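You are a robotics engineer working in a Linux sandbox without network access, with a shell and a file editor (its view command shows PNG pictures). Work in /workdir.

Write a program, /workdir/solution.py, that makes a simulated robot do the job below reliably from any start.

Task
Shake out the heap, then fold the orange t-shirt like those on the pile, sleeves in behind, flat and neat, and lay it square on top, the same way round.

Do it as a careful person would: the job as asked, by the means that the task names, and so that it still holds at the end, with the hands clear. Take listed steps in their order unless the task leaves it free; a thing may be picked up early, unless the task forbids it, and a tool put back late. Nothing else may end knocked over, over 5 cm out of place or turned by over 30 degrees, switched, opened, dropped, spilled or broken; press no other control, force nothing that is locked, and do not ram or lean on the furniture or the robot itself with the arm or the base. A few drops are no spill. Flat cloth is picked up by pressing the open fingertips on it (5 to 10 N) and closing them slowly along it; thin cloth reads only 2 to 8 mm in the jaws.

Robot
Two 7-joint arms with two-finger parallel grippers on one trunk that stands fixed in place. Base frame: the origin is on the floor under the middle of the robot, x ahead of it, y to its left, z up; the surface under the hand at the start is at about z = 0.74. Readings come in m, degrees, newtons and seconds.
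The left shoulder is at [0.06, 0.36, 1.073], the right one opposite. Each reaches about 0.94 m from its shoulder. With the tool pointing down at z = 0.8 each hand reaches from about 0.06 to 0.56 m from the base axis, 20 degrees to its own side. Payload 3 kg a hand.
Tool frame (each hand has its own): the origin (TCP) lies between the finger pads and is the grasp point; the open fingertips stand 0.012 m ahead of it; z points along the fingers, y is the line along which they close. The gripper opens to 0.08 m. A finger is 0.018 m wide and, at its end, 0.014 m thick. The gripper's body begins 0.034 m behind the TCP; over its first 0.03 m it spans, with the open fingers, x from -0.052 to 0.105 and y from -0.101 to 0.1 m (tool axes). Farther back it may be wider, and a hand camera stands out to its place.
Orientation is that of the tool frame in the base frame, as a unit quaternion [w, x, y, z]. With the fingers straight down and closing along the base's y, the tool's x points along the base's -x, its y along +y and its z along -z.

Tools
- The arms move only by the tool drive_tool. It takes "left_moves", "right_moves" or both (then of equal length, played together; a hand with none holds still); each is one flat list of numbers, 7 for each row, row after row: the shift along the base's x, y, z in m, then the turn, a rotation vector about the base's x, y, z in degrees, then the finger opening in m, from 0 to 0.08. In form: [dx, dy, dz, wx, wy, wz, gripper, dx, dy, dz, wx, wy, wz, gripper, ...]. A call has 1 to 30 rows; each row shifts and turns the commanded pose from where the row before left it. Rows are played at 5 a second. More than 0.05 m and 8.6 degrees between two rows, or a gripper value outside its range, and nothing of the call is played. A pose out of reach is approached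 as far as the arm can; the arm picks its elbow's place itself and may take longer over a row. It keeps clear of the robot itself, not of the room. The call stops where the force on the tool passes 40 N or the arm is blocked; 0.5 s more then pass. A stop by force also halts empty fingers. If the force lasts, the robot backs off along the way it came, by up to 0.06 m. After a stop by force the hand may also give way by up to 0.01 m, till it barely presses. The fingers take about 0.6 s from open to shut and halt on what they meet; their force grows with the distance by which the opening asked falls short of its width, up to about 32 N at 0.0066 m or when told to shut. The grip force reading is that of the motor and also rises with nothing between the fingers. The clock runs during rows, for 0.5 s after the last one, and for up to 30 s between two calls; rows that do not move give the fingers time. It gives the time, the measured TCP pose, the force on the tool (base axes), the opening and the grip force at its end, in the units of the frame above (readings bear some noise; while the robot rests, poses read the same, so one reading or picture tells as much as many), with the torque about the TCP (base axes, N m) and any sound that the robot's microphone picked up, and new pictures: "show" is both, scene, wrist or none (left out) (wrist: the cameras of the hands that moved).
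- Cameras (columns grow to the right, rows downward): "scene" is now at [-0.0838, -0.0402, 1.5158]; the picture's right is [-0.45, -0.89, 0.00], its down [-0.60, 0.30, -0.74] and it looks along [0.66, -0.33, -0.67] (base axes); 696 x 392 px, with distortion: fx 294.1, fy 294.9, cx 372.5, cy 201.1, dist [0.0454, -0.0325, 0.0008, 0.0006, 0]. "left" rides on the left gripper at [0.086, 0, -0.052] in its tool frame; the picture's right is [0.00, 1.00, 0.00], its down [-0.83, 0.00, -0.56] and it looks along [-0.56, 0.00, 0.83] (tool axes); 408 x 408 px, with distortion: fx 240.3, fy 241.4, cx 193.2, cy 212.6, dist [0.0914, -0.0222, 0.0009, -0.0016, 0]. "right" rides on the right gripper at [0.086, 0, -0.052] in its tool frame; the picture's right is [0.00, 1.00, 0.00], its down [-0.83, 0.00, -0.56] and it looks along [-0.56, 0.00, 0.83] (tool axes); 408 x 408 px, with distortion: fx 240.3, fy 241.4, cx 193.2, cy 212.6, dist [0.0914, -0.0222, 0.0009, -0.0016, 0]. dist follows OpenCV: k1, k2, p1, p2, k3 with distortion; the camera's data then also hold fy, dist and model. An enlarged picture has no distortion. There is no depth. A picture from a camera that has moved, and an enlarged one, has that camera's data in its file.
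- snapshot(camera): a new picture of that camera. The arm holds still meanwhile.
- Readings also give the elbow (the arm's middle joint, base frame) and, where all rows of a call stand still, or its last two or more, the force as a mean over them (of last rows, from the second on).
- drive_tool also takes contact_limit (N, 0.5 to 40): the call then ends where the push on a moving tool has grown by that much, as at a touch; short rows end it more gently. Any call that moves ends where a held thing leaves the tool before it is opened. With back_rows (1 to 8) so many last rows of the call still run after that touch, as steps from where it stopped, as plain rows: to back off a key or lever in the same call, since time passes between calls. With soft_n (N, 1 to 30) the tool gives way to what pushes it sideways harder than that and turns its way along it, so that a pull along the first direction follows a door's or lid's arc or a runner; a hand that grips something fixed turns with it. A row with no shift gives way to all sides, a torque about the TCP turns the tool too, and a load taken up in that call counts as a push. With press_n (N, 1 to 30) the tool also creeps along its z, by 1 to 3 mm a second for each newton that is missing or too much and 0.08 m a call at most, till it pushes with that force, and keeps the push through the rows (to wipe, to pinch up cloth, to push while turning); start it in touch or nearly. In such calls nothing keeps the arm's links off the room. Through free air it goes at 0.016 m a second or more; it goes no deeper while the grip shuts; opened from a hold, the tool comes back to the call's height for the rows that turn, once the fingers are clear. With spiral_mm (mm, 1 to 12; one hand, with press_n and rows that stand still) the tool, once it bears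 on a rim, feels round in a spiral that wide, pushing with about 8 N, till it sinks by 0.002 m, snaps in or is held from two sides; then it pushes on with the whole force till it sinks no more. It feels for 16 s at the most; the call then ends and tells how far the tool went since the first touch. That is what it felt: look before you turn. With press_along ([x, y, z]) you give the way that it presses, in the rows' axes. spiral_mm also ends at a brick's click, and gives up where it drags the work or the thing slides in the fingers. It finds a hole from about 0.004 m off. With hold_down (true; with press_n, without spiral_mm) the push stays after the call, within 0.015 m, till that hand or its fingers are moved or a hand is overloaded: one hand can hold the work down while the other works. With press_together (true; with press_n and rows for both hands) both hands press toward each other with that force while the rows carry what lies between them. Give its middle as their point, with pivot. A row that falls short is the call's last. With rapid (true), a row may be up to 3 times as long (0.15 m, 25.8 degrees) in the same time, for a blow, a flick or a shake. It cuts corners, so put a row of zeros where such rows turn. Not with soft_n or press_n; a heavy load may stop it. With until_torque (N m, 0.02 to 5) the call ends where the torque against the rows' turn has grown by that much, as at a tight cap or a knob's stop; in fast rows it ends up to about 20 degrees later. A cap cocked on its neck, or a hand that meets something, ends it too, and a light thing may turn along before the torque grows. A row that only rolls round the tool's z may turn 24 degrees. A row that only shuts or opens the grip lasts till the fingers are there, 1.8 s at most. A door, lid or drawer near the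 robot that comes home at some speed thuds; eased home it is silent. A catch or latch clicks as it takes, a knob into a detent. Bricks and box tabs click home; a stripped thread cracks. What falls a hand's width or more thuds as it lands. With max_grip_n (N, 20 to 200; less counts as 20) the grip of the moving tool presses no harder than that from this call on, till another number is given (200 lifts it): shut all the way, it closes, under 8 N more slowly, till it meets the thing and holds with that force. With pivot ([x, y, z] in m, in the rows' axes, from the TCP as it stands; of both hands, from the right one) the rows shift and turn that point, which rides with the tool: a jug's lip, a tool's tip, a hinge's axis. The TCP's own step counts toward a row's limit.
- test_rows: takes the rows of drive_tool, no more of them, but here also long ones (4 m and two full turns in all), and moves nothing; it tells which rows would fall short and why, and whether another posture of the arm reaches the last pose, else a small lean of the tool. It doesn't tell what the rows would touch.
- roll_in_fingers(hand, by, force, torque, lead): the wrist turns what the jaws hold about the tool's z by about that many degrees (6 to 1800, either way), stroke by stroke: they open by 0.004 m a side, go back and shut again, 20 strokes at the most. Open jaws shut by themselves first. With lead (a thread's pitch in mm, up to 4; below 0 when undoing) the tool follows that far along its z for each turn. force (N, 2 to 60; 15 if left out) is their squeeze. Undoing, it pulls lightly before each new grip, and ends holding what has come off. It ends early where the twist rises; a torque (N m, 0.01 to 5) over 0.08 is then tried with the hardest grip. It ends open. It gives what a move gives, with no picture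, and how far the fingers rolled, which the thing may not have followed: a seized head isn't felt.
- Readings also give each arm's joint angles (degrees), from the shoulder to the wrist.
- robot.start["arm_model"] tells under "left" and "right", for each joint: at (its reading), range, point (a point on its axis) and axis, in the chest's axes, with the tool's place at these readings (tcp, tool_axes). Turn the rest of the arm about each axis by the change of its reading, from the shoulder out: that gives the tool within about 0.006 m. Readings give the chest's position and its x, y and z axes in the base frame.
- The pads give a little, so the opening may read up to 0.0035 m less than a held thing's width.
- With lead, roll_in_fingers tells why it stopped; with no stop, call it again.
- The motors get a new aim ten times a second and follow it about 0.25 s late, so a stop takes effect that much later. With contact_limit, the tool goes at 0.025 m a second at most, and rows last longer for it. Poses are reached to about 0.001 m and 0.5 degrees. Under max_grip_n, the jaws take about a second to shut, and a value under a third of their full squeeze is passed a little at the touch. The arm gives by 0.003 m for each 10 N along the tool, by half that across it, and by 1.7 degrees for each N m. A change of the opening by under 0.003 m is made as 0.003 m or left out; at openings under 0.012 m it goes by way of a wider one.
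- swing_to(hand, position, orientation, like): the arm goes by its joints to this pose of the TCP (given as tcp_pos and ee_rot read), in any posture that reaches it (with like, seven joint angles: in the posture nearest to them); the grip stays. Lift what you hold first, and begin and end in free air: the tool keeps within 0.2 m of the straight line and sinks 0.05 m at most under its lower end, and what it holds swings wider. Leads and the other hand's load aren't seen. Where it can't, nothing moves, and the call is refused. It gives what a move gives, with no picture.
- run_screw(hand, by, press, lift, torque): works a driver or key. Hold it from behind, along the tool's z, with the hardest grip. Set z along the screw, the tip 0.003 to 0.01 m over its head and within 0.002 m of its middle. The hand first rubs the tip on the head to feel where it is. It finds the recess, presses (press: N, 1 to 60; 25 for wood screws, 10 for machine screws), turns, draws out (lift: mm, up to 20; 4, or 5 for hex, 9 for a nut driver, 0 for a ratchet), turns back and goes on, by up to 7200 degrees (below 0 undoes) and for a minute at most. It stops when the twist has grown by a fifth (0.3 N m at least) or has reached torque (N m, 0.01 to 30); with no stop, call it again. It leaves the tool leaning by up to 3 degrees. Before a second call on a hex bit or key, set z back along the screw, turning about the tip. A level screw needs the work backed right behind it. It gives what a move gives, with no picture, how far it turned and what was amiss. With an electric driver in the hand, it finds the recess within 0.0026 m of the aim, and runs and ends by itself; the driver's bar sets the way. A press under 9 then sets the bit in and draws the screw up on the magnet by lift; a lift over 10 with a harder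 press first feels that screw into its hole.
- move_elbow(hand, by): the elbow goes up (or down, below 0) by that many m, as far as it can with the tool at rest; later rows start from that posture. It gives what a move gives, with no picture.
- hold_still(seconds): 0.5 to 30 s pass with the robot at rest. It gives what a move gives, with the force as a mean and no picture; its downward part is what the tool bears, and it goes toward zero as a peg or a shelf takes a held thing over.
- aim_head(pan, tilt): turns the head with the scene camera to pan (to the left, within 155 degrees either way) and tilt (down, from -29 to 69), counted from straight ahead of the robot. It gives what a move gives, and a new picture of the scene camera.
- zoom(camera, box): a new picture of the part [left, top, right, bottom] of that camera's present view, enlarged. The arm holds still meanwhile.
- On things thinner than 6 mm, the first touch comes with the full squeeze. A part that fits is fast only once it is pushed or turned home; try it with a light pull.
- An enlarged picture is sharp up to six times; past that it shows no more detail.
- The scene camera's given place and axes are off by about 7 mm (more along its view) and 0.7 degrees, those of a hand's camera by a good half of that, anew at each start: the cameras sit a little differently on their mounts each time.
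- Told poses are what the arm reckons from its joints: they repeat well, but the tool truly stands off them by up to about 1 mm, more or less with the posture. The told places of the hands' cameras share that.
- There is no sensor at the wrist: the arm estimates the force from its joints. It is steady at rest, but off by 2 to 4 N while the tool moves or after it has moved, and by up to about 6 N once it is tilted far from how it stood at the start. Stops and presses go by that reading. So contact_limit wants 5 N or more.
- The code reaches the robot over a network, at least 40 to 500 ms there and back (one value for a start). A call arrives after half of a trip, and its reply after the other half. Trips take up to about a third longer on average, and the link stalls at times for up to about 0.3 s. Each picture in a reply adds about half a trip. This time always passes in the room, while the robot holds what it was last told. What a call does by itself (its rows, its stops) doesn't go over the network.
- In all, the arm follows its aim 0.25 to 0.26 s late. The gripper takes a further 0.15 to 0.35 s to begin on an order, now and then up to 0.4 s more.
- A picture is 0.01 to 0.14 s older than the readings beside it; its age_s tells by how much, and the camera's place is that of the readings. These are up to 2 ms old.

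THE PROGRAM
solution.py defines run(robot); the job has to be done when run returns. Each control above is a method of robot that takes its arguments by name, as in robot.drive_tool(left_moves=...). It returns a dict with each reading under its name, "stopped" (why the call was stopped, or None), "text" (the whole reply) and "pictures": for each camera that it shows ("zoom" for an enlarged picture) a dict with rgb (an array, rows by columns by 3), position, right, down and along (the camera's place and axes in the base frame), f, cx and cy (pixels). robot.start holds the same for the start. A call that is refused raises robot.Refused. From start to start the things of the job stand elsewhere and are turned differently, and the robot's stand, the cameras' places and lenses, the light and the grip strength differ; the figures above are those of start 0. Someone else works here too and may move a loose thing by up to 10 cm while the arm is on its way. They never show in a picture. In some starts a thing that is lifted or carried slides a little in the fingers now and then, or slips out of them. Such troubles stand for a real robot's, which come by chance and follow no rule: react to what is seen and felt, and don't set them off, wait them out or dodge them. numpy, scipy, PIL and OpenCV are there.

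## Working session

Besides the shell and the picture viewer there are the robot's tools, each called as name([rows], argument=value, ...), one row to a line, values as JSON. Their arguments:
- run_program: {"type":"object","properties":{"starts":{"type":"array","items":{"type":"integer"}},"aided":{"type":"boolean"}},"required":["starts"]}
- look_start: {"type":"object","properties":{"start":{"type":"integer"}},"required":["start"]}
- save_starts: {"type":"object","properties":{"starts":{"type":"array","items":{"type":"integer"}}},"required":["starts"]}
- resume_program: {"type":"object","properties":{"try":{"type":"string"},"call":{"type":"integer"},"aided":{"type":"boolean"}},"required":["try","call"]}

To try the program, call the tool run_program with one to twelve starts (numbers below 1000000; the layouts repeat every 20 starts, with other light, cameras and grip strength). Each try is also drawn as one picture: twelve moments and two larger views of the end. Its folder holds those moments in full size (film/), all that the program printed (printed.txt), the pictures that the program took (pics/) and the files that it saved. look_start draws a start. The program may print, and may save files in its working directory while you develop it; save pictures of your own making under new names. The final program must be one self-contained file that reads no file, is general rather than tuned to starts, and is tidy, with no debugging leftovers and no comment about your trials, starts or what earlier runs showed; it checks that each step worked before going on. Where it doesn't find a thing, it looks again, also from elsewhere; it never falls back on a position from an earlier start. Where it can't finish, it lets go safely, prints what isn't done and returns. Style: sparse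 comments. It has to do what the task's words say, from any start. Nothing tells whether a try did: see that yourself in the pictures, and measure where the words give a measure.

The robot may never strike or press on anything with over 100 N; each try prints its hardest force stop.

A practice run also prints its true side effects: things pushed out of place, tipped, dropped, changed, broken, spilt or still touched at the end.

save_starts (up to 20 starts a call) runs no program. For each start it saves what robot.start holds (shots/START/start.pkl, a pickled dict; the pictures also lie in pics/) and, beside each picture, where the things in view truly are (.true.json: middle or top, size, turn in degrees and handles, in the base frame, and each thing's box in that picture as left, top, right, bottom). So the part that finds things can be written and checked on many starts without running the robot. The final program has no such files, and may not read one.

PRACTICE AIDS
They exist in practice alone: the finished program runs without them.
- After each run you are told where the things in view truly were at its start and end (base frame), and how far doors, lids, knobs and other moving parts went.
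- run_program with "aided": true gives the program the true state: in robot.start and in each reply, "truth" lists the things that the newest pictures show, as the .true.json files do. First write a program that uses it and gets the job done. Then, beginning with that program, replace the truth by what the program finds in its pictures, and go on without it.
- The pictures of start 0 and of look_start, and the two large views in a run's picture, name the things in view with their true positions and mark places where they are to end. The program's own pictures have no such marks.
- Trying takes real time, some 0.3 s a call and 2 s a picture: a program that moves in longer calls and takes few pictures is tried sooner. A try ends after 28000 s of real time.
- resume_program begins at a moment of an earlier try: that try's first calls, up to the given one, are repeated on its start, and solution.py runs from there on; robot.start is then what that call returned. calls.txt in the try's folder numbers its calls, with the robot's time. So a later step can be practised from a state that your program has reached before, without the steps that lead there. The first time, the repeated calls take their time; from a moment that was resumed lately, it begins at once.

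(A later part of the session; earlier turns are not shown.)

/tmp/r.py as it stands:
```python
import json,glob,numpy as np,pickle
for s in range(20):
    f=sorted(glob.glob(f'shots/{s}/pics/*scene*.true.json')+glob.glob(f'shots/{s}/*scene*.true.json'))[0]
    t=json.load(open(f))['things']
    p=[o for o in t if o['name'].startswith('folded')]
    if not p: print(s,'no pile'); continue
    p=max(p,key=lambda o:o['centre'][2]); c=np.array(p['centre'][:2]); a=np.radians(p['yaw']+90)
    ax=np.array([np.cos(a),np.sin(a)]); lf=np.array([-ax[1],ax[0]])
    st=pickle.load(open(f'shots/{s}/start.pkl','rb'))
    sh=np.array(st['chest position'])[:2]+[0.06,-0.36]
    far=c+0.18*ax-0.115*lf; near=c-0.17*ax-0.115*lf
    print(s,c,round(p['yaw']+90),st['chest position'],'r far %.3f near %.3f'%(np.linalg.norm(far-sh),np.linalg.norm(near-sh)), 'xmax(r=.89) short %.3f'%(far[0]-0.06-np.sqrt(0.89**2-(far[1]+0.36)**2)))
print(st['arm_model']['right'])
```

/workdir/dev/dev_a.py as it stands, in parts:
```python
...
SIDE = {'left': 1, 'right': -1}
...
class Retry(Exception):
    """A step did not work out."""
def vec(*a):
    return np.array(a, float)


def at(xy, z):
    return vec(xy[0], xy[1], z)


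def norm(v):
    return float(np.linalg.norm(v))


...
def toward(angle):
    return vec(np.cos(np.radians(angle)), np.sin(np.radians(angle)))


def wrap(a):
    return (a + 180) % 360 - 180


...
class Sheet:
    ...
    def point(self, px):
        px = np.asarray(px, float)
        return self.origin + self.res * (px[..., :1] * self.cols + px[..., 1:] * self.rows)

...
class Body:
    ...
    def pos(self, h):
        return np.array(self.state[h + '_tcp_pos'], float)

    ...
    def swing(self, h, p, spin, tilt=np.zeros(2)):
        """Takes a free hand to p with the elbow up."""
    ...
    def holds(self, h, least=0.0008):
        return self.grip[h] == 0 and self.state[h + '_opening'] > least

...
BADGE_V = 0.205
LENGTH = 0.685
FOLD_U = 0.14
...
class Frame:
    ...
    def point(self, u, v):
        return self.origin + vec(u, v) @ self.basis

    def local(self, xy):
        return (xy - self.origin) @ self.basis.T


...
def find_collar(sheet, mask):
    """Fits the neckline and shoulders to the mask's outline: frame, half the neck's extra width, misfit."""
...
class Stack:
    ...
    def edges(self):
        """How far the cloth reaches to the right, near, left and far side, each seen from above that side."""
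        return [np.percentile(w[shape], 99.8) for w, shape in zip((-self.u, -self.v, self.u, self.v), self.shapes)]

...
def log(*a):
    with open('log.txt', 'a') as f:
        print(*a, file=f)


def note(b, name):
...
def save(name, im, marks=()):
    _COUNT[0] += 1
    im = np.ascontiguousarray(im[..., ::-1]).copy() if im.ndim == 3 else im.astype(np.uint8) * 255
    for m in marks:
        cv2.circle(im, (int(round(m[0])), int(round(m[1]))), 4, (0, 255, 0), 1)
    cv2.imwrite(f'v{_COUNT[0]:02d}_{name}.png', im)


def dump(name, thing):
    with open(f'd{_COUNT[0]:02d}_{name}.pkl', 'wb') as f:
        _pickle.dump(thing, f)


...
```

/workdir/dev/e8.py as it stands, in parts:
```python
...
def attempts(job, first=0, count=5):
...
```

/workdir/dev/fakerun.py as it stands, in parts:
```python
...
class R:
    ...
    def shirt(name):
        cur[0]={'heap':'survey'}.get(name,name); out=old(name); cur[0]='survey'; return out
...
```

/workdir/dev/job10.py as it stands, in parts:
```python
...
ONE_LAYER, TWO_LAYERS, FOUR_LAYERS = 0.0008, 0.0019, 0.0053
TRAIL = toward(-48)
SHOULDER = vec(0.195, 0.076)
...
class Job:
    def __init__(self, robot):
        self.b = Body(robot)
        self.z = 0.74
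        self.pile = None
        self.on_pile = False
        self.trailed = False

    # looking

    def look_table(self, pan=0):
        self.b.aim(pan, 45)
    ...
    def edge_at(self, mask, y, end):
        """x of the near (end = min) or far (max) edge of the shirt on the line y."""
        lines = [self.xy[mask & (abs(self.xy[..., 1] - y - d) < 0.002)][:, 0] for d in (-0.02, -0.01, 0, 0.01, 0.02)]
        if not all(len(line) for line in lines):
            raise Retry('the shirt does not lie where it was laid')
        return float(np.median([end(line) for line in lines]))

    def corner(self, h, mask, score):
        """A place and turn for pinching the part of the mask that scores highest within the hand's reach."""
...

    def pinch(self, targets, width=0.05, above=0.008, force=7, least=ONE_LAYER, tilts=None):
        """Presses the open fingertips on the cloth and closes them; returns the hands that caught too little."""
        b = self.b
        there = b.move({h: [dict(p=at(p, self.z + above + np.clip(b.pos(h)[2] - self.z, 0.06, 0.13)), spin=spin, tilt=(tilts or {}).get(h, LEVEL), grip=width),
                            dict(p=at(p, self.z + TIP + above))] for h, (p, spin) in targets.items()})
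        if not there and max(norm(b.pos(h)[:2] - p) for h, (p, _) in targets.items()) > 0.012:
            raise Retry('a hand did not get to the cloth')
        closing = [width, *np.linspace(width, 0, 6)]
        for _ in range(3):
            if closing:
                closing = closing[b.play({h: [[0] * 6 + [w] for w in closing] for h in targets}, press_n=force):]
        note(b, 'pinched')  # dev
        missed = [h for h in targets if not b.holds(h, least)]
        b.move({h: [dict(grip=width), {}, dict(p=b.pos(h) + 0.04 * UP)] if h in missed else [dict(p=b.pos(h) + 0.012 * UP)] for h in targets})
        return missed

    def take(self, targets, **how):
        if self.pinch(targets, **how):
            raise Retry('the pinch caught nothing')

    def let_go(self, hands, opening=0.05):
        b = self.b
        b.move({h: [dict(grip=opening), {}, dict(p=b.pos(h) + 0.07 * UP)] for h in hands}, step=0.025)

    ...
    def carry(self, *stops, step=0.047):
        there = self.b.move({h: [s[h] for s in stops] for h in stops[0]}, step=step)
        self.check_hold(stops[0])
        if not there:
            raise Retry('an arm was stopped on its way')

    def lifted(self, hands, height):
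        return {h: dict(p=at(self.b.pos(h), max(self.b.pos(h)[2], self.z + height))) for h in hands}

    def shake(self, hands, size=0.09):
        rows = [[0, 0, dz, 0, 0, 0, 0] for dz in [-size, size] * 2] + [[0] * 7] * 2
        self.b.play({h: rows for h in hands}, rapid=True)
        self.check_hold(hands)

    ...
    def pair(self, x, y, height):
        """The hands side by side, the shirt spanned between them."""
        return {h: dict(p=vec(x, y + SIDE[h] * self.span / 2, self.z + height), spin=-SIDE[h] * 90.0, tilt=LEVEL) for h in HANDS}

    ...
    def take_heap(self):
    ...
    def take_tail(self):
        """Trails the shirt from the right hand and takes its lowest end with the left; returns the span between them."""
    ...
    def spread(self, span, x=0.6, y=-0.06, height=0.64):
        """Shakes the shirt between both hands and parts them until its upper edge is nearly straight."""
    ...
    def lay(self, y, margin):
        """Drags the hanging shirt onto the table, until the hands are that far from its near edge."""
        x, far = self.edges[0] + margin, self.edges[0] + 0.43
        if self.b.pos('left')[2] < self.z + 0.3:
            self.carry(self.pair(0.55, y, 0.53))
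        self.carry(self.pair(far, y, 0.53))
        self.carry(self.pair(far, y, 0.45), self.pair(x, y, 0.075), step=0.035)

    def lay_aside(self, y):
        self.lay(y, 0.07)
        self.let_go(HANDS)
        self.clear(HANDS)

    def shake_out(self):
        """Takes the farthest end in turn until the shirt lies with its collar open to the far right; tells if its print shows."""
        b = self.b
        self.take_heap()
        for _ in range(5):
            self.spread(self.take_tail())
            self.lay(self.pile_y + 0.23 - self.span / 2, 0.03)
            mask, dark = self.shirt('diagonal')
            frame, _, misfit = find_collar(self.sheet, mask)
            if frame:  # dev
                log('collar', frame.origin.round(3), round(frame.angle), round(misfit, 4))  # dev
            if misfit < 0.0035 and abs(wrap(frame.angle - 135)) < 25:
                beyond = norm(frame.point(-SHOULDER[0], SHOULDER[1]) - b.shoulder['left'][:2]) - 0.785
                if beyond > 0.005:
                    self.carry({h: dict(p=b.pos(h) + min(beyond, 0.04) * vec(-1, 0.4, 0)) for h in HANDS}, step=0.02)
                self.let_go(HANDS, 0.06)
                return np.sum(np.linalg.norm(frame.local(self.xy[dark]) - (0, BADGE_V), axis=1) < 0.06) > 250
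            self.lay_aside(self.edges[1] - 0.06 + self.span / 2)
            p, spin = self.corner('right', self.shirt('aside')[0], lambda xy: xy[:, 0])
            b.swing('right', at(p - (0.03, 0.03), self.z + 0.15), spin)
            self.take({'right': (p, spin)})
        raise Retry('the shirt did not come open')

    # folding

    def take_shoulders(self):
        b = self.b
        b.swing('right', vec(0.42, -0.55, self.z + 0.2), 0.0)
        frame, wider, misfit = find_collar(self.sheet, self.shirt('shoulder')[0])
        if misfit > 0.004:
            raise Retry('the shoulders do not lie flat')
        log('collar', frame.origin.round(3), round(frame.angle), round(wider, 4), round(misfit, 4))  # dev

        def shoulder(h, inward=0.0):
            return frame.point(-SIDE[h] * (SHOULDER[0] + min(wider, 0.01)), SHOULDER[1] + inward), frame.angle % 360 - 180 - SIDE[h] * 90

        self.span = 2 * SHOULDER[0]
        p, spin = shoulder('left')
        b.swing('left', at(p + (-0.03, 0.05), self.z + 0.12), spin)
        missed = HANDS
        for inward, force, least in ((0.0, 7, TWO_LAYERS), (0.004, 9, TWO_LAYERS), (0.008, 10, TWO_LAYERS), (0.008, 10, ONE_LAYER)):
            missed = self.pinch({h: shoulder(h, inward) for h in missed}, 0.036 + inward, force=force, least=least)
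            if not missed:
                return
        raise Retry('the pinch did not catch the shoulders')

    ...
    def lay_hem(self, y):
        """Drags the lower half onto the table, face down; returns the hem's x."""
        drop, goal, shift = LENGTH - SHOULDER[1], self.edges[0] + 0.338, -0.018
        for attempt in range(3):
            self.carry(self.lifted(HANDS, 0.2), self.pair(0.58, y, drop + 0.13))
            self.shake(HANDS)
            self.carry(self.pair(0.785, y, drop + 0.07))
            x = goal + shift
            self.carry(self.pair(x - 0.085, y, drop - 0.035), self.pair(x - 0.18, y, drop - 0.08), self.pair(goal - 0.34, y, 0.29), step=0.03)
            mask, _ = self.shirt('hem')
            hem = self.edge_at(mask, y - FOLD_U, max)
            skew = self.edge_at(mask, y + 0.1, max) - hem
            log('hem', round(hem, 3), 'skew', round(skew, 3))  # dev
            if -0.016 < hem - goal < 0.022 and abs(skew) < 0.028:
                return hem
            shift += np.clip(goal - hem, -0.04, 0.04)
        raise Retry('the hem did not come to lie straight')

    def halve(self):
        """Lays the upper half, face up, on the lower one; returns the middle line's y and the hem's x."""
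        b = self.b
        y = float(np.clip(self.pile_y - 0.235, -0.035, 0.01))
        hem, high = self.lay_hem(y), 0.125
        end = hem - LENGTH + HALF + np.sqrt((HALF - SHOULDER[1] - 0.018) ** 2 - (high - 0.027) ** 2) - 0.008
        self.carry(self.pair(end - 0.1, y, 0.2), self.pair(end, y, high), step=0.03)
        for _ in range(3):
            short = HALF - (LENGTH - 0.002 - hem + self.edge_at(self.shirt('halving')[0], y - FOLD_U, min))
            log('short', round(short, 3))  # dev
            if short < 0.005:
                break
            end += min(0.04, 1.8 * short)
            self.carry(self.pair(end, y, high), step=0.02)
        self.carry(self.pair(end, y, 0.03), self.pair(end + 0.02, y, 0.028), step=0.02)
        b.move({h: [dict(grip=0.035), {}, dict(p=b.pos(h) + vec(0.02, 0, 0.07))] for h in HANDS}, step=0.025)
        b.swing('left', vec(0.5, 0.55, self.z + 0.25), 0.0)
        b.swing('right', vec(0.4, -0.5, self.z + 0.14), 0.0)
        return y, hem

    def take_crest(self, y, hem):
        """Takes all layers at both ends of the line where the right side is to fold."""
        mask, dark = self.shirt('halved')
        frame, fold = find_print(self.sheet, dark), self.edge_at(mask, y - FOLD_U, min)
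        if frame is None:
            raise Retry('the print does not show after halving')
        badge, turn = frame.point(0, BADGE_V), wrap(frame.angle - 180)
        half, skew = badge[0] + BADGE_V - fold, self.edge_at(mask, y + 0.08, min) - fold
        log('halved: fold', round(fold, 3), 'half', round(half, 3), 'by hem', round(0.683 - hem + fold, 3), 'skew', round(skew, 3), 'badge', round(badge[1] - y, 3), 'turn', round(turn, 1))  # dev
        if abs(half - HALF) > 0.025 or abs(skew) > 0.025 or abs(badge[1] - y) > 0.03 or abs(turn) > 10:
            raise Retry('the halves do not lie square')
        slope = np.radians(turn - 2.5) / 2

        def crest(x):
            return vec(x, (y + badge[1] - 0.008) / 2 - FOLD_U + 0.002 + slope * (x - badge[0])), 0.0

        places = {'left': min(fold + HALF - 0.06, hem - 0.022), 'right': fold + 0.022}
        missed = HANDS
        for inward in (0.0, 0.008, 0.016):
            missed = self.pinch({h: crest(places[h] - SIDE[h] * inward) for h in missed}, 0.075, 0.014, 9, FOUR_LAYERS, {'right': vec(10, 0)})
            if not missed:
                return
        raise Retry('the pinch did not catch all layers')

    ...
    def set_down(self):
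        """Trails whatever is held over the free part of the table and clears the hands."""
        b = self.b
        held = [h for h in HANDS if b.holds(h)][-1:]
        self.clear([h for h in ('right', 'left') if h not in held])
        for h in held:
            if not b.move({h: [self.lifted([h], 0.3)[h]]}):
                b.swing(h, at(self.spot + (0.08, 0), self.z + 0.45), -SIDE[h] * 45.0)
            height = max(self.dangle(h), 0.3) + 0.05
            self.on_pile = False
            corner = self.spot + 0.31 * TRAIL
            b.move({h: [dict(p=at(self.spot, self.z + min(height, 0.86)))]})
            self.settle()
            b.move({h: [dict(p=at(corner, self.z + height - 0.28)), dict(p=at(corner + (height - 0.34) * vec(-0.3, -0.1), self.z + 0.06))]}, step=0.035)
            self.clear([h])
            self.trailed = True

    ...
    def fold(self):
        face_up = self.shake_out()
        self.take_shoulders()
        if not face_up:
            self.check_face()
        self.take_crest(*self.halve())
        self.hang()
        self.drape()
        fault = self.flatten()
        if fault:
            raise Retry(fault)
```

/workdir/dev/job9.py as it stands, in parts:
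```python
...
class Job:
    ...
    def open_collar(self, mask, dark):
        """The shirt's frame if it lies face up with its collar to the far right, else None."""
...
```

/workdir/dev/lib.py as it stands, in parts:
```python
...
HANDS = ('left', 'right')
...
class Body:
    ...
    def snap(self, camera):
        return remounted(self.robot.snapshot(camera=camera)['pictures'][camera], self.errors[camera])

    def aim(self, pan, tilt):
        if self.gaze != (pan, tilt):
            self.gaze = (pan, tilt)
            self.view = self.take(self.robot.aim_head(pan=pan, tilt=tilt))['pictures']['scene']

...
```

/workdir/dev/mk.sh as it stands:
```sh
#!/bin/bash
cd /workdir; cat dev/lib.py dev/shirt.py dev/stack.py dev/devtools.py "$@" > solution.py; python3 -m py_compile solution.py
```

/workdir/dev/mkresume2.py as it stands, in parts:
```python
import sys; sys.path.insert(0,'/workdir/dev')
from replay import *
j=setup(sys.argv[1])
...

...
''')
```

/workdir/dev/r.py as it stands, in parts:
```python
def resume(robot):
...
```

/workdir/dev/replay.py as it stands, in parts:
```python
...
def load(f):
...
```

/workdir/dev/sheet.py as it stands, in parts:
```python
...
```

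```bash
cd /workdir; cat runs/026_start226/log.txt | cut -c1-200; python3 dev/sheet.py /tmp/s1.png 4 400 'runs/026_start226/v*.png'
```

```text
[125.7] halved: l [0.5, 0.55, 0.99] o=0.0351 r [0.4, -0.5, 0.88] o=0.0347
      joints [-20, -5, -3, 138, 0, 48, -23] [-26, -8, 4, 162, 1, 26, -23] force [-1.4, 1.1, -0.8] [0.3, 0.7, -1.1]
      truth [[0.677, 0.22, 0.746], [0.667, -0.23, 0.741], [0.566, -0.229, 0.772], [0.536, 0.202, 0.768]] neck [0.713, -0.018, 0.745] open 0.45 top 0.807
halved: fold 0.4 half 0.38 by hem 0.375 skew 0.002 badge 0.004 turn 0.7
[140.4] pinched: l [0.688, -0.159, 0.758] o=0.0059 r [0.425, -0.152, 0.758] o=0.0074
      joints [33, 76, 15, 46, -18, 52, 45] [6, 26, 12, 144, -84, 8, 100] force [2.0, 1.2, 9.2] [-1.6, 2.5, 8.7]
      truth [[0.682, 0.191, 0.746], [0.665, -0.223, 0.742], [0.558, -0.223, 0.772], [0.541, 0.19, 0.762]] neck [0.716, -0.051, 0.745] open 0.42 top 0.784
pile [0.5807 0.3805] 6.7
[149.3] face: l [0.706, 0.009, 1.321] o=0.0055 r [0.492, -0.169, 1.321] o=0.007
      joints [17, 17, 15, 71, -6, 60, 71] [-17, -15, 33, 95, 8, 98, -23] force [-0.2, -1.1, -1.1] [1.9, 1.6, -1.3]
      truth [[0.703, -0.101, 0.959], [0.679, -0.029, 1.221], [0.697, -0.079, 1.145], [0.625, -0.044, 0.842]] neck [0.747, 0.025, 1.186] open 0.1 top 1.336
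[163.0] placed: l [0.714, 0.275, 0.813] o=0.0055 r [0.436, 0.243, 0.814] o=0.0066
      joints [14, 41, -4, 97, -16, 47, 29] [24, 50, 34, 104, -8, 12, 45] force [-1.1, -1.0, 0.7] [1.4, 0.1, -0.2]
      truth [[0.637, 0.38, 0.787], [0.66, 0.355, 0.797], [0.652, 0.426, 0.793], [0.621, 0.335, 0.787]] neck [0.743, 0.396, 0.781] open 0.29 top 0.836
STACK edges [0.142 0.196 0.142 0.176] print [0.001, -0.008, 1.337] h [0.016 0.026 0.054] bumps 5 None the shirt does not lie flat
RESULT {'corners': [[0.117, -0.179], [-0.132, -0.174], [-0.14, 0.146], [0.136, 0.151]], 'own_corners': [[-0.007, 0.055], [-0.034, 0.076], [0.037, 0.076], [-0.049, 0.035]], 'neck': [-0.004, 0.163]} top
```

View /tmp/s1.png

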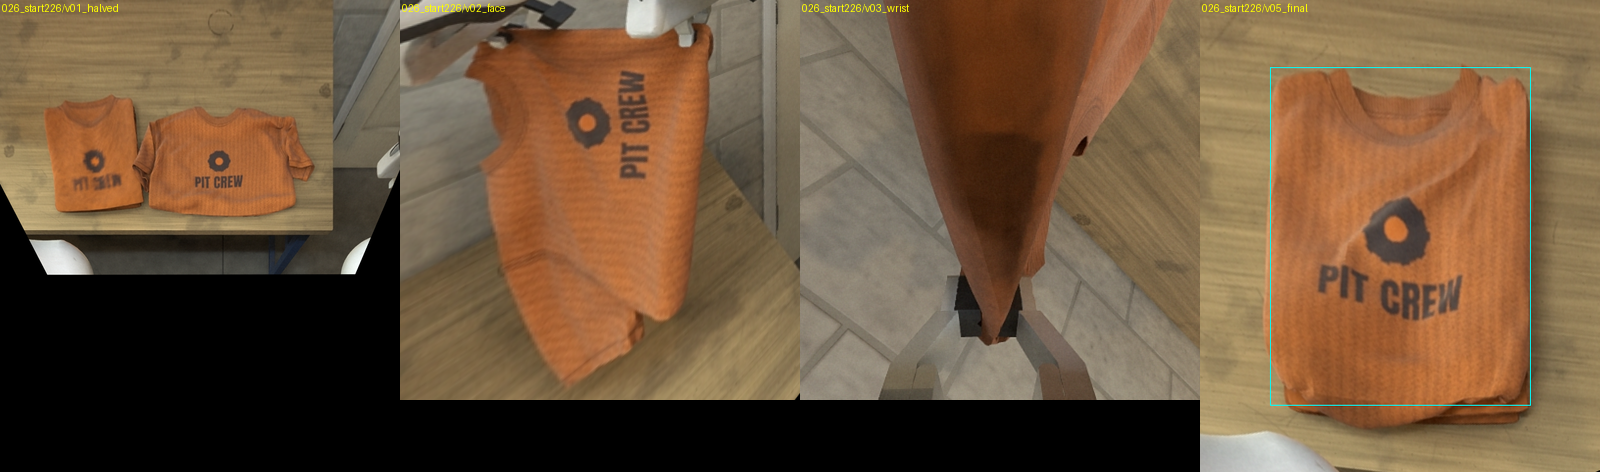

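```bash
cd /workdir; cat > dev/e10.py <<'E'


def run(robot):
    job = resume(robot)
    b = job.b
    y = float(np.clip(job.pile_y - 0.235, -0.035, 0.01))
    b.aim(0, 45)
    old = b.play

    class Done(Exception):
        pass

    def play(rows, **k):
        n = old(rows, **k)
        if 'press_n' in k:
            note(b, 'first')
            for w, f in ((0.025, 12), (0.025, 12), (0.04, 12)):
                old({h: [[0] * 6 + [w]] * 3 for h in HANDS})
                b.snap('left')
                note(b, 'opened')
                old({h: [[0] * 6 + [v] for v in (w, *np.linspace(w, 0, 4))] for h in HANDS}, press_n=f)
                save('wrist', b.snap('left')['rgb'])
                note(b, 'closed')
            raise Done
        return n
    b.play = play
    try:
        job.take_crest(y, 0.708)
    except Done:
        pass
E
sed -i "s/return remounted(self.robot.snapshot(camera=camera)\['pictures'\]\[camera\], self.errors\[camera\])/reply = self.robot.snapshot(camera=camera)\n        self.state['truth'] = reply.get('truth') or self.state.get('truth', [])  # dev\n        return remounted(reply['pictures'][camera], self.errors[camera])/" dev/lib.py; dev/mk.sh dev/job10.py dev/e8.py dev/r.py dev/e10.py
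```

```text
(no output)
```

resume_program(try="023_start226", call=58, aided=true)

```text
start 226: the program ran to its end; ended at 169 s after 16 calls; force stops 0; side effects: work tee is still touched; picture: runs/027_start226/film.png
truly, at the start (base frame, m): orange t-shirt middle [0.632, -0.167, 0.784], its own corners (two of the hem, then the upper outer ends) [[0.538, -0.175, 0.743], [0.642, -0.149, 0.742], [0.551, -0.292, 0.752], [0.563, -0.108, 0.741]], the middle of its top edge [0.741, -0.199, 0.744], 12% lying open; folded orange t-shirt middle [0.58, 0.381, 0.769], turned -83.0 degrees; folded orange t-shirt middle [0.595, 0.393, 0.749], turned -86.0 degrees
truly, at the end (base frame, m): orange t-shirt middle [0.559, -0.033, 0.75], its own corners (two of the hem, then the upper outer ends) [[0.682, 0.192, 0.746], [0.667, -0.224, 0.742], [0.561, -0.22, 0.772], [0.54, 0.188, 0.764]], the middle of its top edge [0.725, -0.05, 0.745], 43% lying open
```

```bash
cd /workdir; cat runs/027_start226/log.txt | cut -c1-200
```

```text
[125.7] halved: l [0.5, 0.55, 0.99] o=0.0351 r [0.4, -0.5, 0.88] o=0.0347
      joints [-20, -5, -3, 138, 0, 48, -23] [-26, -8, 4, 162, 1, 26, -23] force [-1.3, 1.1, -0.8] [0.3, 0.8, -1.2]
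      truth [[0.677, 0.22, 0.746], [0.667, -0.23, 0.741], [0.566, -0.229, 0.772], [0.536, 0.202, 0.768]] neck [0.713, -0.018, 0.745] open 0.45 top 0.807
halved: fold 0.4 half 0.38 by hem 0.375 skew 0.002 badge 0.004 turn 0.7
  stopped: stopped in row 6 (right hand): the held thing left the tool; the commanded pose is now the
[134.6] first: l [0.688, -0.159, 0.759] o=0.0133 r [0.425, -0.152, 0.758] o=0.0133
      joints [33, 76, 14, 46, -18, 52, 46] [6, 26, 13, 144, -83, 8, 99] force [0.5, 0.2, 2.6] [-0.5, 1.2, 3.8]
      truth [[0.682, 0.193, 0.746], [0.666, -0.226, 0.742], [0.56, -0.226, 0.773], [0.539, 0.191, 0.765]] neck [0.718, -0.049, 0.745] open 0.43 top 0.785
[140.7] opened: l [0.688, -0.16, 0.759] o=0.0246 r [0.425, -0.152, 0.758] o=0.0254
      joints [33, 76, 14, 45, -18, 52, 46] [6, 26, 13, 144, -83, 8, 99] force [0.3, -0.2, 2.9] [-1.2, 0.4, 3.9]
      truth [[0.682, 0.193, 0.746], [0.664, -0.229, 0.742], [0.559, -0.227, 0.773], [0.539, 0.191, 0.765]] neck [0.72, -0.047, 0.745] open 0.43 top 0.785
[147.7] closed: l [0.69, -0.16, 0.757] o=0.0074 r [0.426, -0.151, 0.757] o=0.0082
      joints [33, 77, 14, 44, -18, 52, 46] [7, 26, 12, 144, -84, 8, 100] force [-1.5, 2.3, 11.7] [1.1, 0.7, 12.6]
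      truth [[0.682, 0.191, 0.746], [0.664, -0.224, 0.742], [0.559, -0.22, 0.774], [0.54, 0.189, 0.764]] neck [0.72, -0.051, 0.745] open 0.42 top 0.783
[151.1] opened: l [0.69, -0.16, 0.759] o=0.025 r [0.426, -0.151, 0.759] o=0.025
      joints [33, 76, 14, 45, -18, 52, 45] [6, 26, 12, 144, -84, 8, 100] force [0.3, -1.0, 0.7] [0.1, 0.3, 1.9]
      truth [[0.682, 0.191, 0.746], [0.664, -0.227, 0.742], [0.559, -0.224, 0.772], [0.54, 0.189, 0.765]] neck [0.722, -0.048, 0.745] open 0.43 top 0.783
[158.5] closed: l [0.692, -0.16, 0.757] o=0.0047 r [0.426, -0.15, 0.757] o=0.0078
      joints [34, 78, 14, 41, -17, 54, 45] [7, 26, 12, 144, -83, 8, 100] force [1.6, 1.0, 10.9] [0.6, 0.8, 10.2]
      truth [[0.682, 0.192, 0.746], [0.665, -0.222, 0.742], [0.559, -0.219, 0.772], [0.54, 0.189, 0.764]] neck [0.723, -0.051, 0.745] open 0.42 top 0.783
[161.4] opened: l [0.692, -0.161, 0.759] o=0.0402 r [0.426, -0.15, 0.758] o=0.0398
      joints [34, 78, 14, 42, -17, 54, 45] [7, 26, 12, 144, -83, 8, 99] force [0.7, -1.7, 2.1] [0.2, -0.3, 0.5]
      truth [[0.682, 0.192, 0.746], [0.665, -0.23, 0.741], [0.56, -0.223, 0.771], [0.54, 0.189, 0.765]] neck [0.724, -0.044, 0.745] open 0.43 top 0.783
[169.2] closed: l [0.695, -0.161, 0.757] o=0.0055 r [0.427, -0.149, 0.757] o=0.0082
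      joints [34, 81, 14, 36, -17, 56, 44] [7, 26, 12, 143, -84, 8, 100] force [1.8, 2.0, 12.0] [-1.1, 0.0, 14.5]
      truth [[0.682, 0.192, 0.746], [0.667, -0.224, 0.742], [0.561, -0.22, 0.772], [0.54, 0.188, 0.764]] neck [0.725, -0.05, 0.745] open 0.43 top 0.783
```

```bash
cd /workdir; python3 - <<'E'
import glob,os,json,subprocess
out=[]
for r in ('163','226','100'):
    fs=sorted(glob.glob(f'runs/023_start{r}/pics/*.png'),key=lambda f:int(os.path.basename(f).split('_')[0]))
    sel=[]
    for i,f in enumerate(fs[:-2]):
        if f.endswith('zoom.png') and fs[i+1].endswith('scene.png') and fs[i+2].endswith('zoom.png'):
            if json.load(open(f[:-4]+'.json'))['along'][2]>-0.55: sel.append((f,fs[i+2],fs[i+3]))
    print(r,len(sel))
    json.dump(sel,open(f'/tmp/sel{r}.json','w'))
sel=json.load(open('/tmp/sel163.json'))[1:]
subprocess.run(['python3','dev/sheet.py','/tmp/s1.png','6','320']+[f for s in sel for f in (s[0],s[2])])
E
```

```text
163 13
226 12
100 4
```

View /tmp/s1.png

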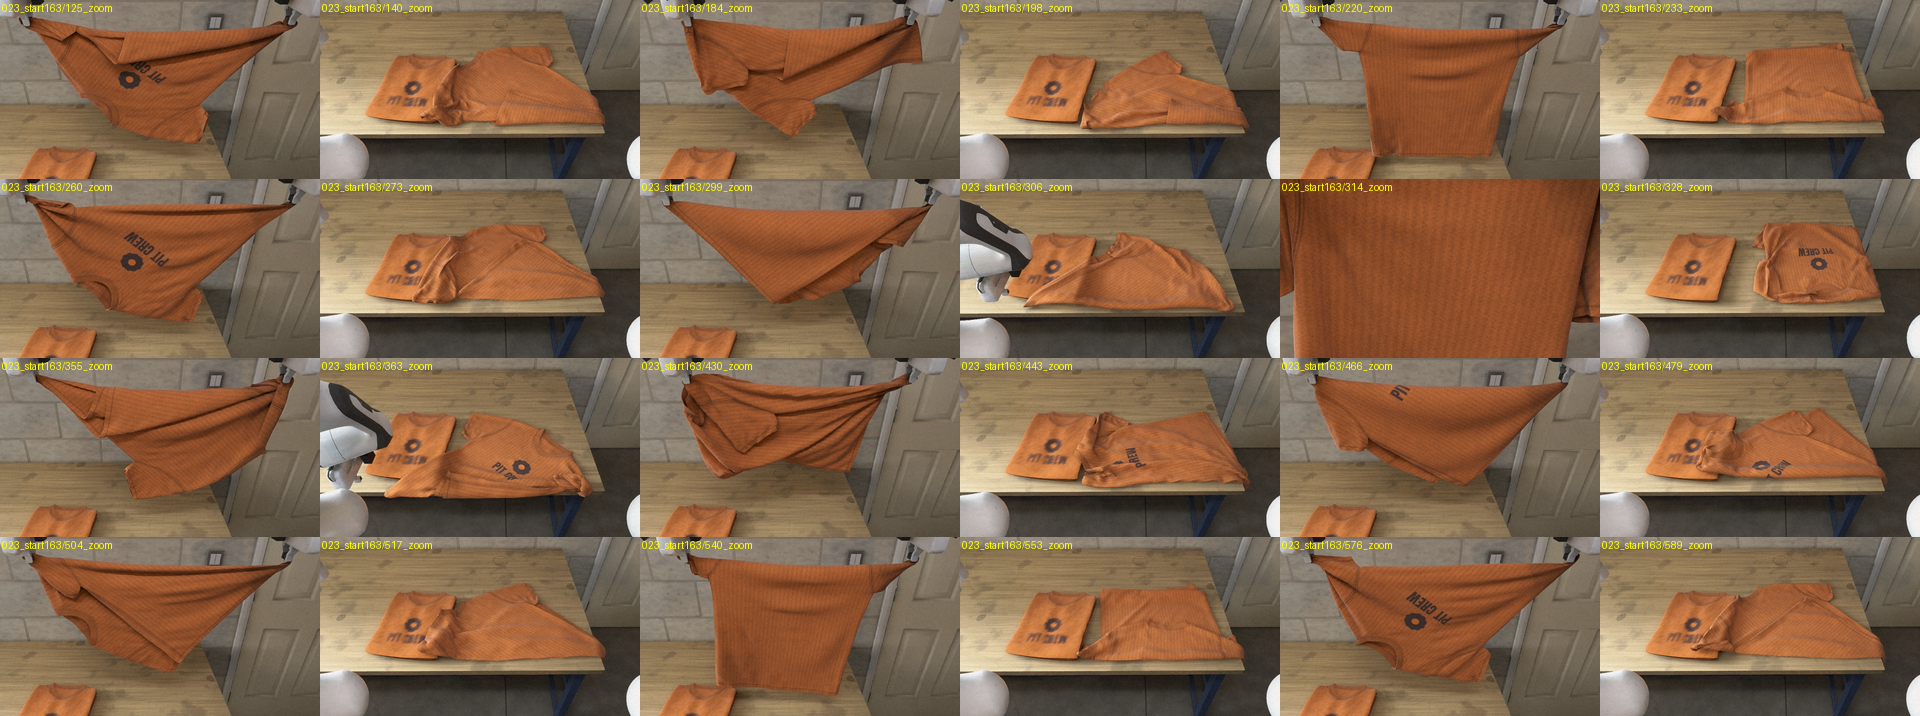

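```bash
cd /workdir; grep -h "^collar" /tmp/rl/023*/log.txt | awk '{print $NF}' | sort | tr '\n' ' '; echo; for r in runs/020_* runs/021_* runs/022_start1[028]; do grep -h "^collar" $r/log.txt | head -2 | sed 's/ badge.*//' | awk '{printf "%s ",$NF}'; done; echo
cp dev/job10.py dev/job11.py; python3 - <<'E'
p='dev/job11.py'; s=open(p).read()
def rep(a,b):
    global s
    assert s.count(a)==1,a
    s=s.replace(a,b)
rep('''        closing = [width, *np.linspace(width, 0, 6)]
        for _ in range(3):
            if closing:
                closing = closing[b.play({h: [[0] * 6 + [w] for w in closing] for h in targets}, press_n=force):]
        note(b, 'pinched')  # dev
''','''        self.close_on_cloth(targets, np.linspace(width, 0, 6), force)
        for _ in range(3):
            thin = [h for h in targets if b.holds(h) and not b.holds(h, least)]
            if thin:
                b.play({h: [[0] * 6 + [NARROW]] * 3 for h in thin})
                self.close_on_cloth(thin, np.linspace(NARROW, 0, 4), force + 2)
''')
rep('''    def pinch(self''','''    def close_on_cloth(self, hands, widths, force):
        widths = [widths[0], *widths]
        for _ in range(3):
            if widths:
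                widths = widths[self.b.play({h: [[0] * 6 + [w] for w in widths] for h in hands}, press_n=force):]
        note(self.b, 'pinched')  # dev

    def pinch(self''')
rep("TRAIL = toward(-48)","NARROW = 0.025\nTRAIL = toward(-48)")
rep('''        for inward in (0.0, 0.008, 0.016):
            missed = self.pinch({h: crest(places[h] - SIDE[h] * inward) for h in missed}, 0.075, 0.014, 9, FOUR_LAYERS, {'right': vec(10, 0)})''',
'''        for inward, width in ((0.0, 0.075), (0.01, 0.045), (0.02, 0.045)):
            missed = self.pinch({h: crest(places[h] - SIDE[h] * inward) for h in missed}, width, 0.014, 9, FOUR_LAYERS, {'right': vec(10, 0)})''')
a=s.index("        drop, goal, shift"); b=s.index("    def halve")
s=s[:a]+'''        drop, goal = LENGTH - SHOULDER[1], self.edges[0] + 0.338
        shift, slant = -0.018, 0.0

        def line(x, height):
            poses = self.pair(x, y, height)
            for pose in poses.values():
                pose['p'][0] += slant * (pose['p'][1] - y + FOLD_U)
            return poses

        for leeway in (1.0, 1.0, 1.5):
            self.carry(self.lifted(HANDS, 0.2), self.pair(0.58, y, drop + 0.13))
            self.shake(HANDS)
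            self.carry(line(0.785 - 0.34 * max(slant, 0), drop + 0.07))
            x = goal + shift
            self.carry(line(x - 0.085, drop - 0.035), line(x - 0.18, drop - 0.08), self.pair(goal - 0.34, y, 0.29), step=0.03)
            mask, _ = self.shirt('hem')
            hem = self.edge_at(mask, y - FOLD_U, max)
            skew = self.edge_at(mask, y + 0.1, max) - hem
            log('hem', round(hem, 3), 'skew', round(skew, 3))  # dev
            if abs(hem - goal - 0.003) < 0.019 * leeway and abs(skew) < 0.028 * leeway:
                return hem
            shift += np.clip(goal - hem, -0.04, 0.04)
            slant = np.clip(slant - 3.3 * skew, -0.2, 0.2)
        raise Retry('the hem did not come to lie straight')

'''+s[b:]
a=s.index("    def shake_out"); b=s.index("    # folding")
s=s[:a]+'''    def open_collar(self, mask, dark, angle):
        """The shirt's frame if neckline and shoulders lie open and the shirt is turned about that way."""
        frame, _, misfit = find_collar(self.sheet, mask)
        if frame:  # dev
            log('collar', frame.origin.round(3), round(frame.angle), round(misfit, 4))  # dev
        if misfit > 0.0032 or abs(wrap(frame.angle - angle)) > 25:
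            return None
        self.face_up = np.sum(np.linalg.norm(frame.local(self.xy[dark]) - (0, BADGE_V), axis=1) < 0.06) > 250
        return frame

    def shake_out(self):
        """Spreads the shirt by two opposite ends, and by others in turn until its collar lies open."""
        b = self.b
        self.take_heap()
        for _ in range(5):
            self.spread(self.take_tail())
            self.lay(self.pile_y + 0.23 - self.span / 2, 0.03)
            frame = self.open_collar(*self.shirt('diagonal'), 135)
            if frame is not None:
                beyond = norm(frame.point(-SHOULDER[0], SHOULDER[1]) - b.shoulder['left'][:2]) - 0.785
                if beyond > 0.005:
                    self.carry({h: dict(p=b.pos(h) + min(beyond, 0.04) * vec(-1, 0.4, 0)) for h in HANDS}, step=0.02)
                self.let_go(HANDS, 0.06)
                return
            self.lay_aside(self.pile_y - 0.04 - self.span / 2)
            mask, dark = self.shirt('aside')
            if self.open_collar(mask, dark, 225) is not None:
                return
            p, spin = self.corner('right', mask, lambda xy: xy[:, 0])
            b.swing('right', at(p - (0.03, 0.03), self.z + 0.15), spin)
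            self.take({'right': (p, spin)})
        raise Retry('the shirt did not come open')

'''+s[b:]
rep('''        face_up = self.shake_out()
        self.take_shoulders()
        if not face_up:''','''        self.shake_out()
        self.take_shoulders()
        if not self.face_up:''')
rep("        self.trailed = False\n\n    # looking","        self.trailed = False\n        self.face_up = False\n        self.span = 0.0\n\n    # looking")
rep("if b.holds(h)][-1:]","if b.holds(h)][:1]")
rep('''        p, spin = shoulder('left')
        b.swing('left', at(p + (-0.03, 0.05), self.z + 0.12), spin)
''','''        for h in HANDS if wrap(frame.angle - 180) > 0 else ['left']:
            p, spin = shoulder(h)
            b.swing(h, at(p + (-0.03, SIDE[h] * 0.05), self.z + 0.12), spin)
''')
open(p,'w').write(s)
E
python3 dev/mkresume2.py runs/023_start163 > dev/r.py; cat > dev/e10.py <<'E'


def run(robot):
    job = resume(robot)
    job.b.aim(0, 45)
    job.face_up = True

    def first():
        del job.shake_out
    job.shake_out = first
    attempts(job, 0, 1)
E
dev/mk.sh dev/job11.py dev/e8.py; python3 dev/fakerun.py; dev/mk.sh dev/job11.py dev/e8.py dev/r.py dev/e10.py
```

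```text
0.0014 0.0014 0.0015 0.0015 0.0017 0.0017 0.0017 0.0017 0.0017 0.0017 0.0018 0.0018 0.0018 0.0018 0.0018 0.0019 0.0019 0.0019 0.002 0.002 0.002 0.0022 0.0024 0.0025 
0.0019 0.0017 0.0017 0.0021 0.0022 0.0019 0.0016 0.0017 0.0017 0.0017 0.005 0.0016 0.0041 0.0058 0.0021 0.0019 0.0017 0.0021 0.0016 0.0017 0.002 0.0019 0.0014 0.0017 0.0014 0.0016 
True [ 0.351 -0.38 ] 0.182294692888427
the print does not show on top
131.4
175.4 True
the shirt was held back to front
230.0
```

resume_program(try="023_start163", call=43, aided=true)

```text
start 163: the program ran to its end; ended at 161 s after 29 calls; force stops 0; side effects: work tee is still touched; picture: runs/028_start163/film.png
truly, at the start (base frame, m): orange t-shirt middle [0.632, -0.167, 0.784], its own corners (two of the hem, then the upper outer ends) [[0.538, -0.175, 0.743], [0.642, -0.149, 0.742], [0.551, -0.292, 0.752], [0.563, -0.108, 0.741]], the middle of its top edge [0.741, -0.199, 0.744], 12% lying open; folded orange t-shirt middle [0.57, 0.335, 0.769], turned -95.0 degrees; folded orange t-shirt middle [0.586, 0.332, 0.749], turned -98.0 degrees
truly, at the end (base frame, m): orange t-shirt middle [0.59, -0.091, 1.135], its own corners (two of the hem, then the upper outer ends) [[0.698, -0.111, 0.942], [0.699, -0.025, 1.222], [0.679, -0.071, 1.15], [0.61, -0.032, 0.837]], the middle of its top edge [0.734, 0.016, 1.184], 11% lying open
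```

```bash
cd /workdir; d=$(ls -d runs/*_start163 | tail -1); echo $d; grep -v joints $d/log.txt | cut -c1-190; python3 dev/sheet.py /tmp/s1.png 4 440 "$d/v*.png"
```

```text
runs/028_start163
[86.0] shoulder: l [0.378, 0.41, 0.887] o=0.0602 r [0.421, -0.55, 0.941] o=0.0605
      truth [[0.386, 0.426, 0.744], [0.618, 0.121, 0.742], [0.35, -0.337, 0.755], [0.782, 0.142, 0.741]] neck [0.636, -0.2, 0.742] open 0.62 top 0.79
collar [ 0.652 -0.214] 132 0.0015 0.0018
[96.1] pinched: l [0.747, -0.025, 0.756] o=0.002 r [0.456, -0.29, 0.755] o=0.0024
      truth [[0.382, 0.428, 0.749], [0.62, 0.12, 0.742], [0.35, -0.338, 0.754], [0.787, 0.132, 0.741]] neck [0.639, -0.201, 0.742] open 0.63 top 0.79
[111.1] hem: l [0.347, 0.16, 1.032] o=0.002 r [0.347, -0.23, 1.031] o=0.002
      truth [[0.706, 0.175, 0.767], [0.654, -0.199, 0.742], [0.278, -0.236, 0.89], [0.301, 0.16, 0.876]] neck [0.371, -0.036, 0.954] open 0.51 top 1.03
hem 0.706 skew 0.016
[114.5] halving: l [0.658, 0.159, 0.867] o=0.002 r [0.657, -0.231, 0.868] o=0.002
      truth [[0.706, 0.175, 0.767], [0.654, -0.199, 0.742], [0.613, -0.336, 0.746], [0.525, 0.154, 0.793]] neck [0.699, -0.038, 0.795] open 0.44 top 0.865
short -0.001
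[123.8] halved: l [0.5, 0.55, 0.992] o=0.0354 r [0.401, -0.5, 0.882] o=0.0354
      truth [[0.709, 0.171, 0.763], [0.652, -0.2, 0.742], [0.617, -0.336, 0.741], [0.538, 0.144, 0.766]] neck [0.711, -0.036, 0.744] open 0.45 top 0.796
halved: fold 0.402 half 0.374 by hem 0.379 skew 0.004 badge 0.007 turn -5.6
[137.6] pinched: l [0.686, -0.184, 0.76] o=0.0048 r [0.426, -0.164, 0.759] o=0.0044
      truth [[0.72, 0.18, 0.746], [0.649, -0.199, 0.741], [0.611, -0.336, 0.741], [0.548, 0.126, 0.766]] neck [0.719, -0.067, 0.745] open 0.43 top 0.786
[151.8] pinched: l [0.689, -0.186, 0.76] o=0.0071 r [0.427, -0.165, 0.758] o=0.0065
      truth [[0.72, 0.18, 0.746], [0.65, -0.202, 0.741], [0.61, -0.337, 0.741], [0.548, 0.126, 0.766]] neck [0.721, -0.066, 0.745] open 0.43 top 0.786
[159.4] RETRY the shirt slipped in the fingers: l [0.706, 0.008, 1.322] o=0.0044 r [0.494, -0.169, 1.322] o=0.0044
      truth [[0.697, -0.114, 0.943], [0.698, -0.025, 1.222], [0.68, -0.072, 1.15], [0.61, -0.031, 0.837]] neck [0.734, 0.017, 1.184] open 0.11 top 1.335
RESULT {'corners': [[-0.49, -0.084], [-0.55, 0.001], [-0.32, 0.214], [-0.269, 0.185]], 'own_corners': [[-0.435, 0.162], [-0.348, 0.156], [-0.395, 0.14], [-0.362, 0.068]], 'neck': [-0.304, 0.
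```

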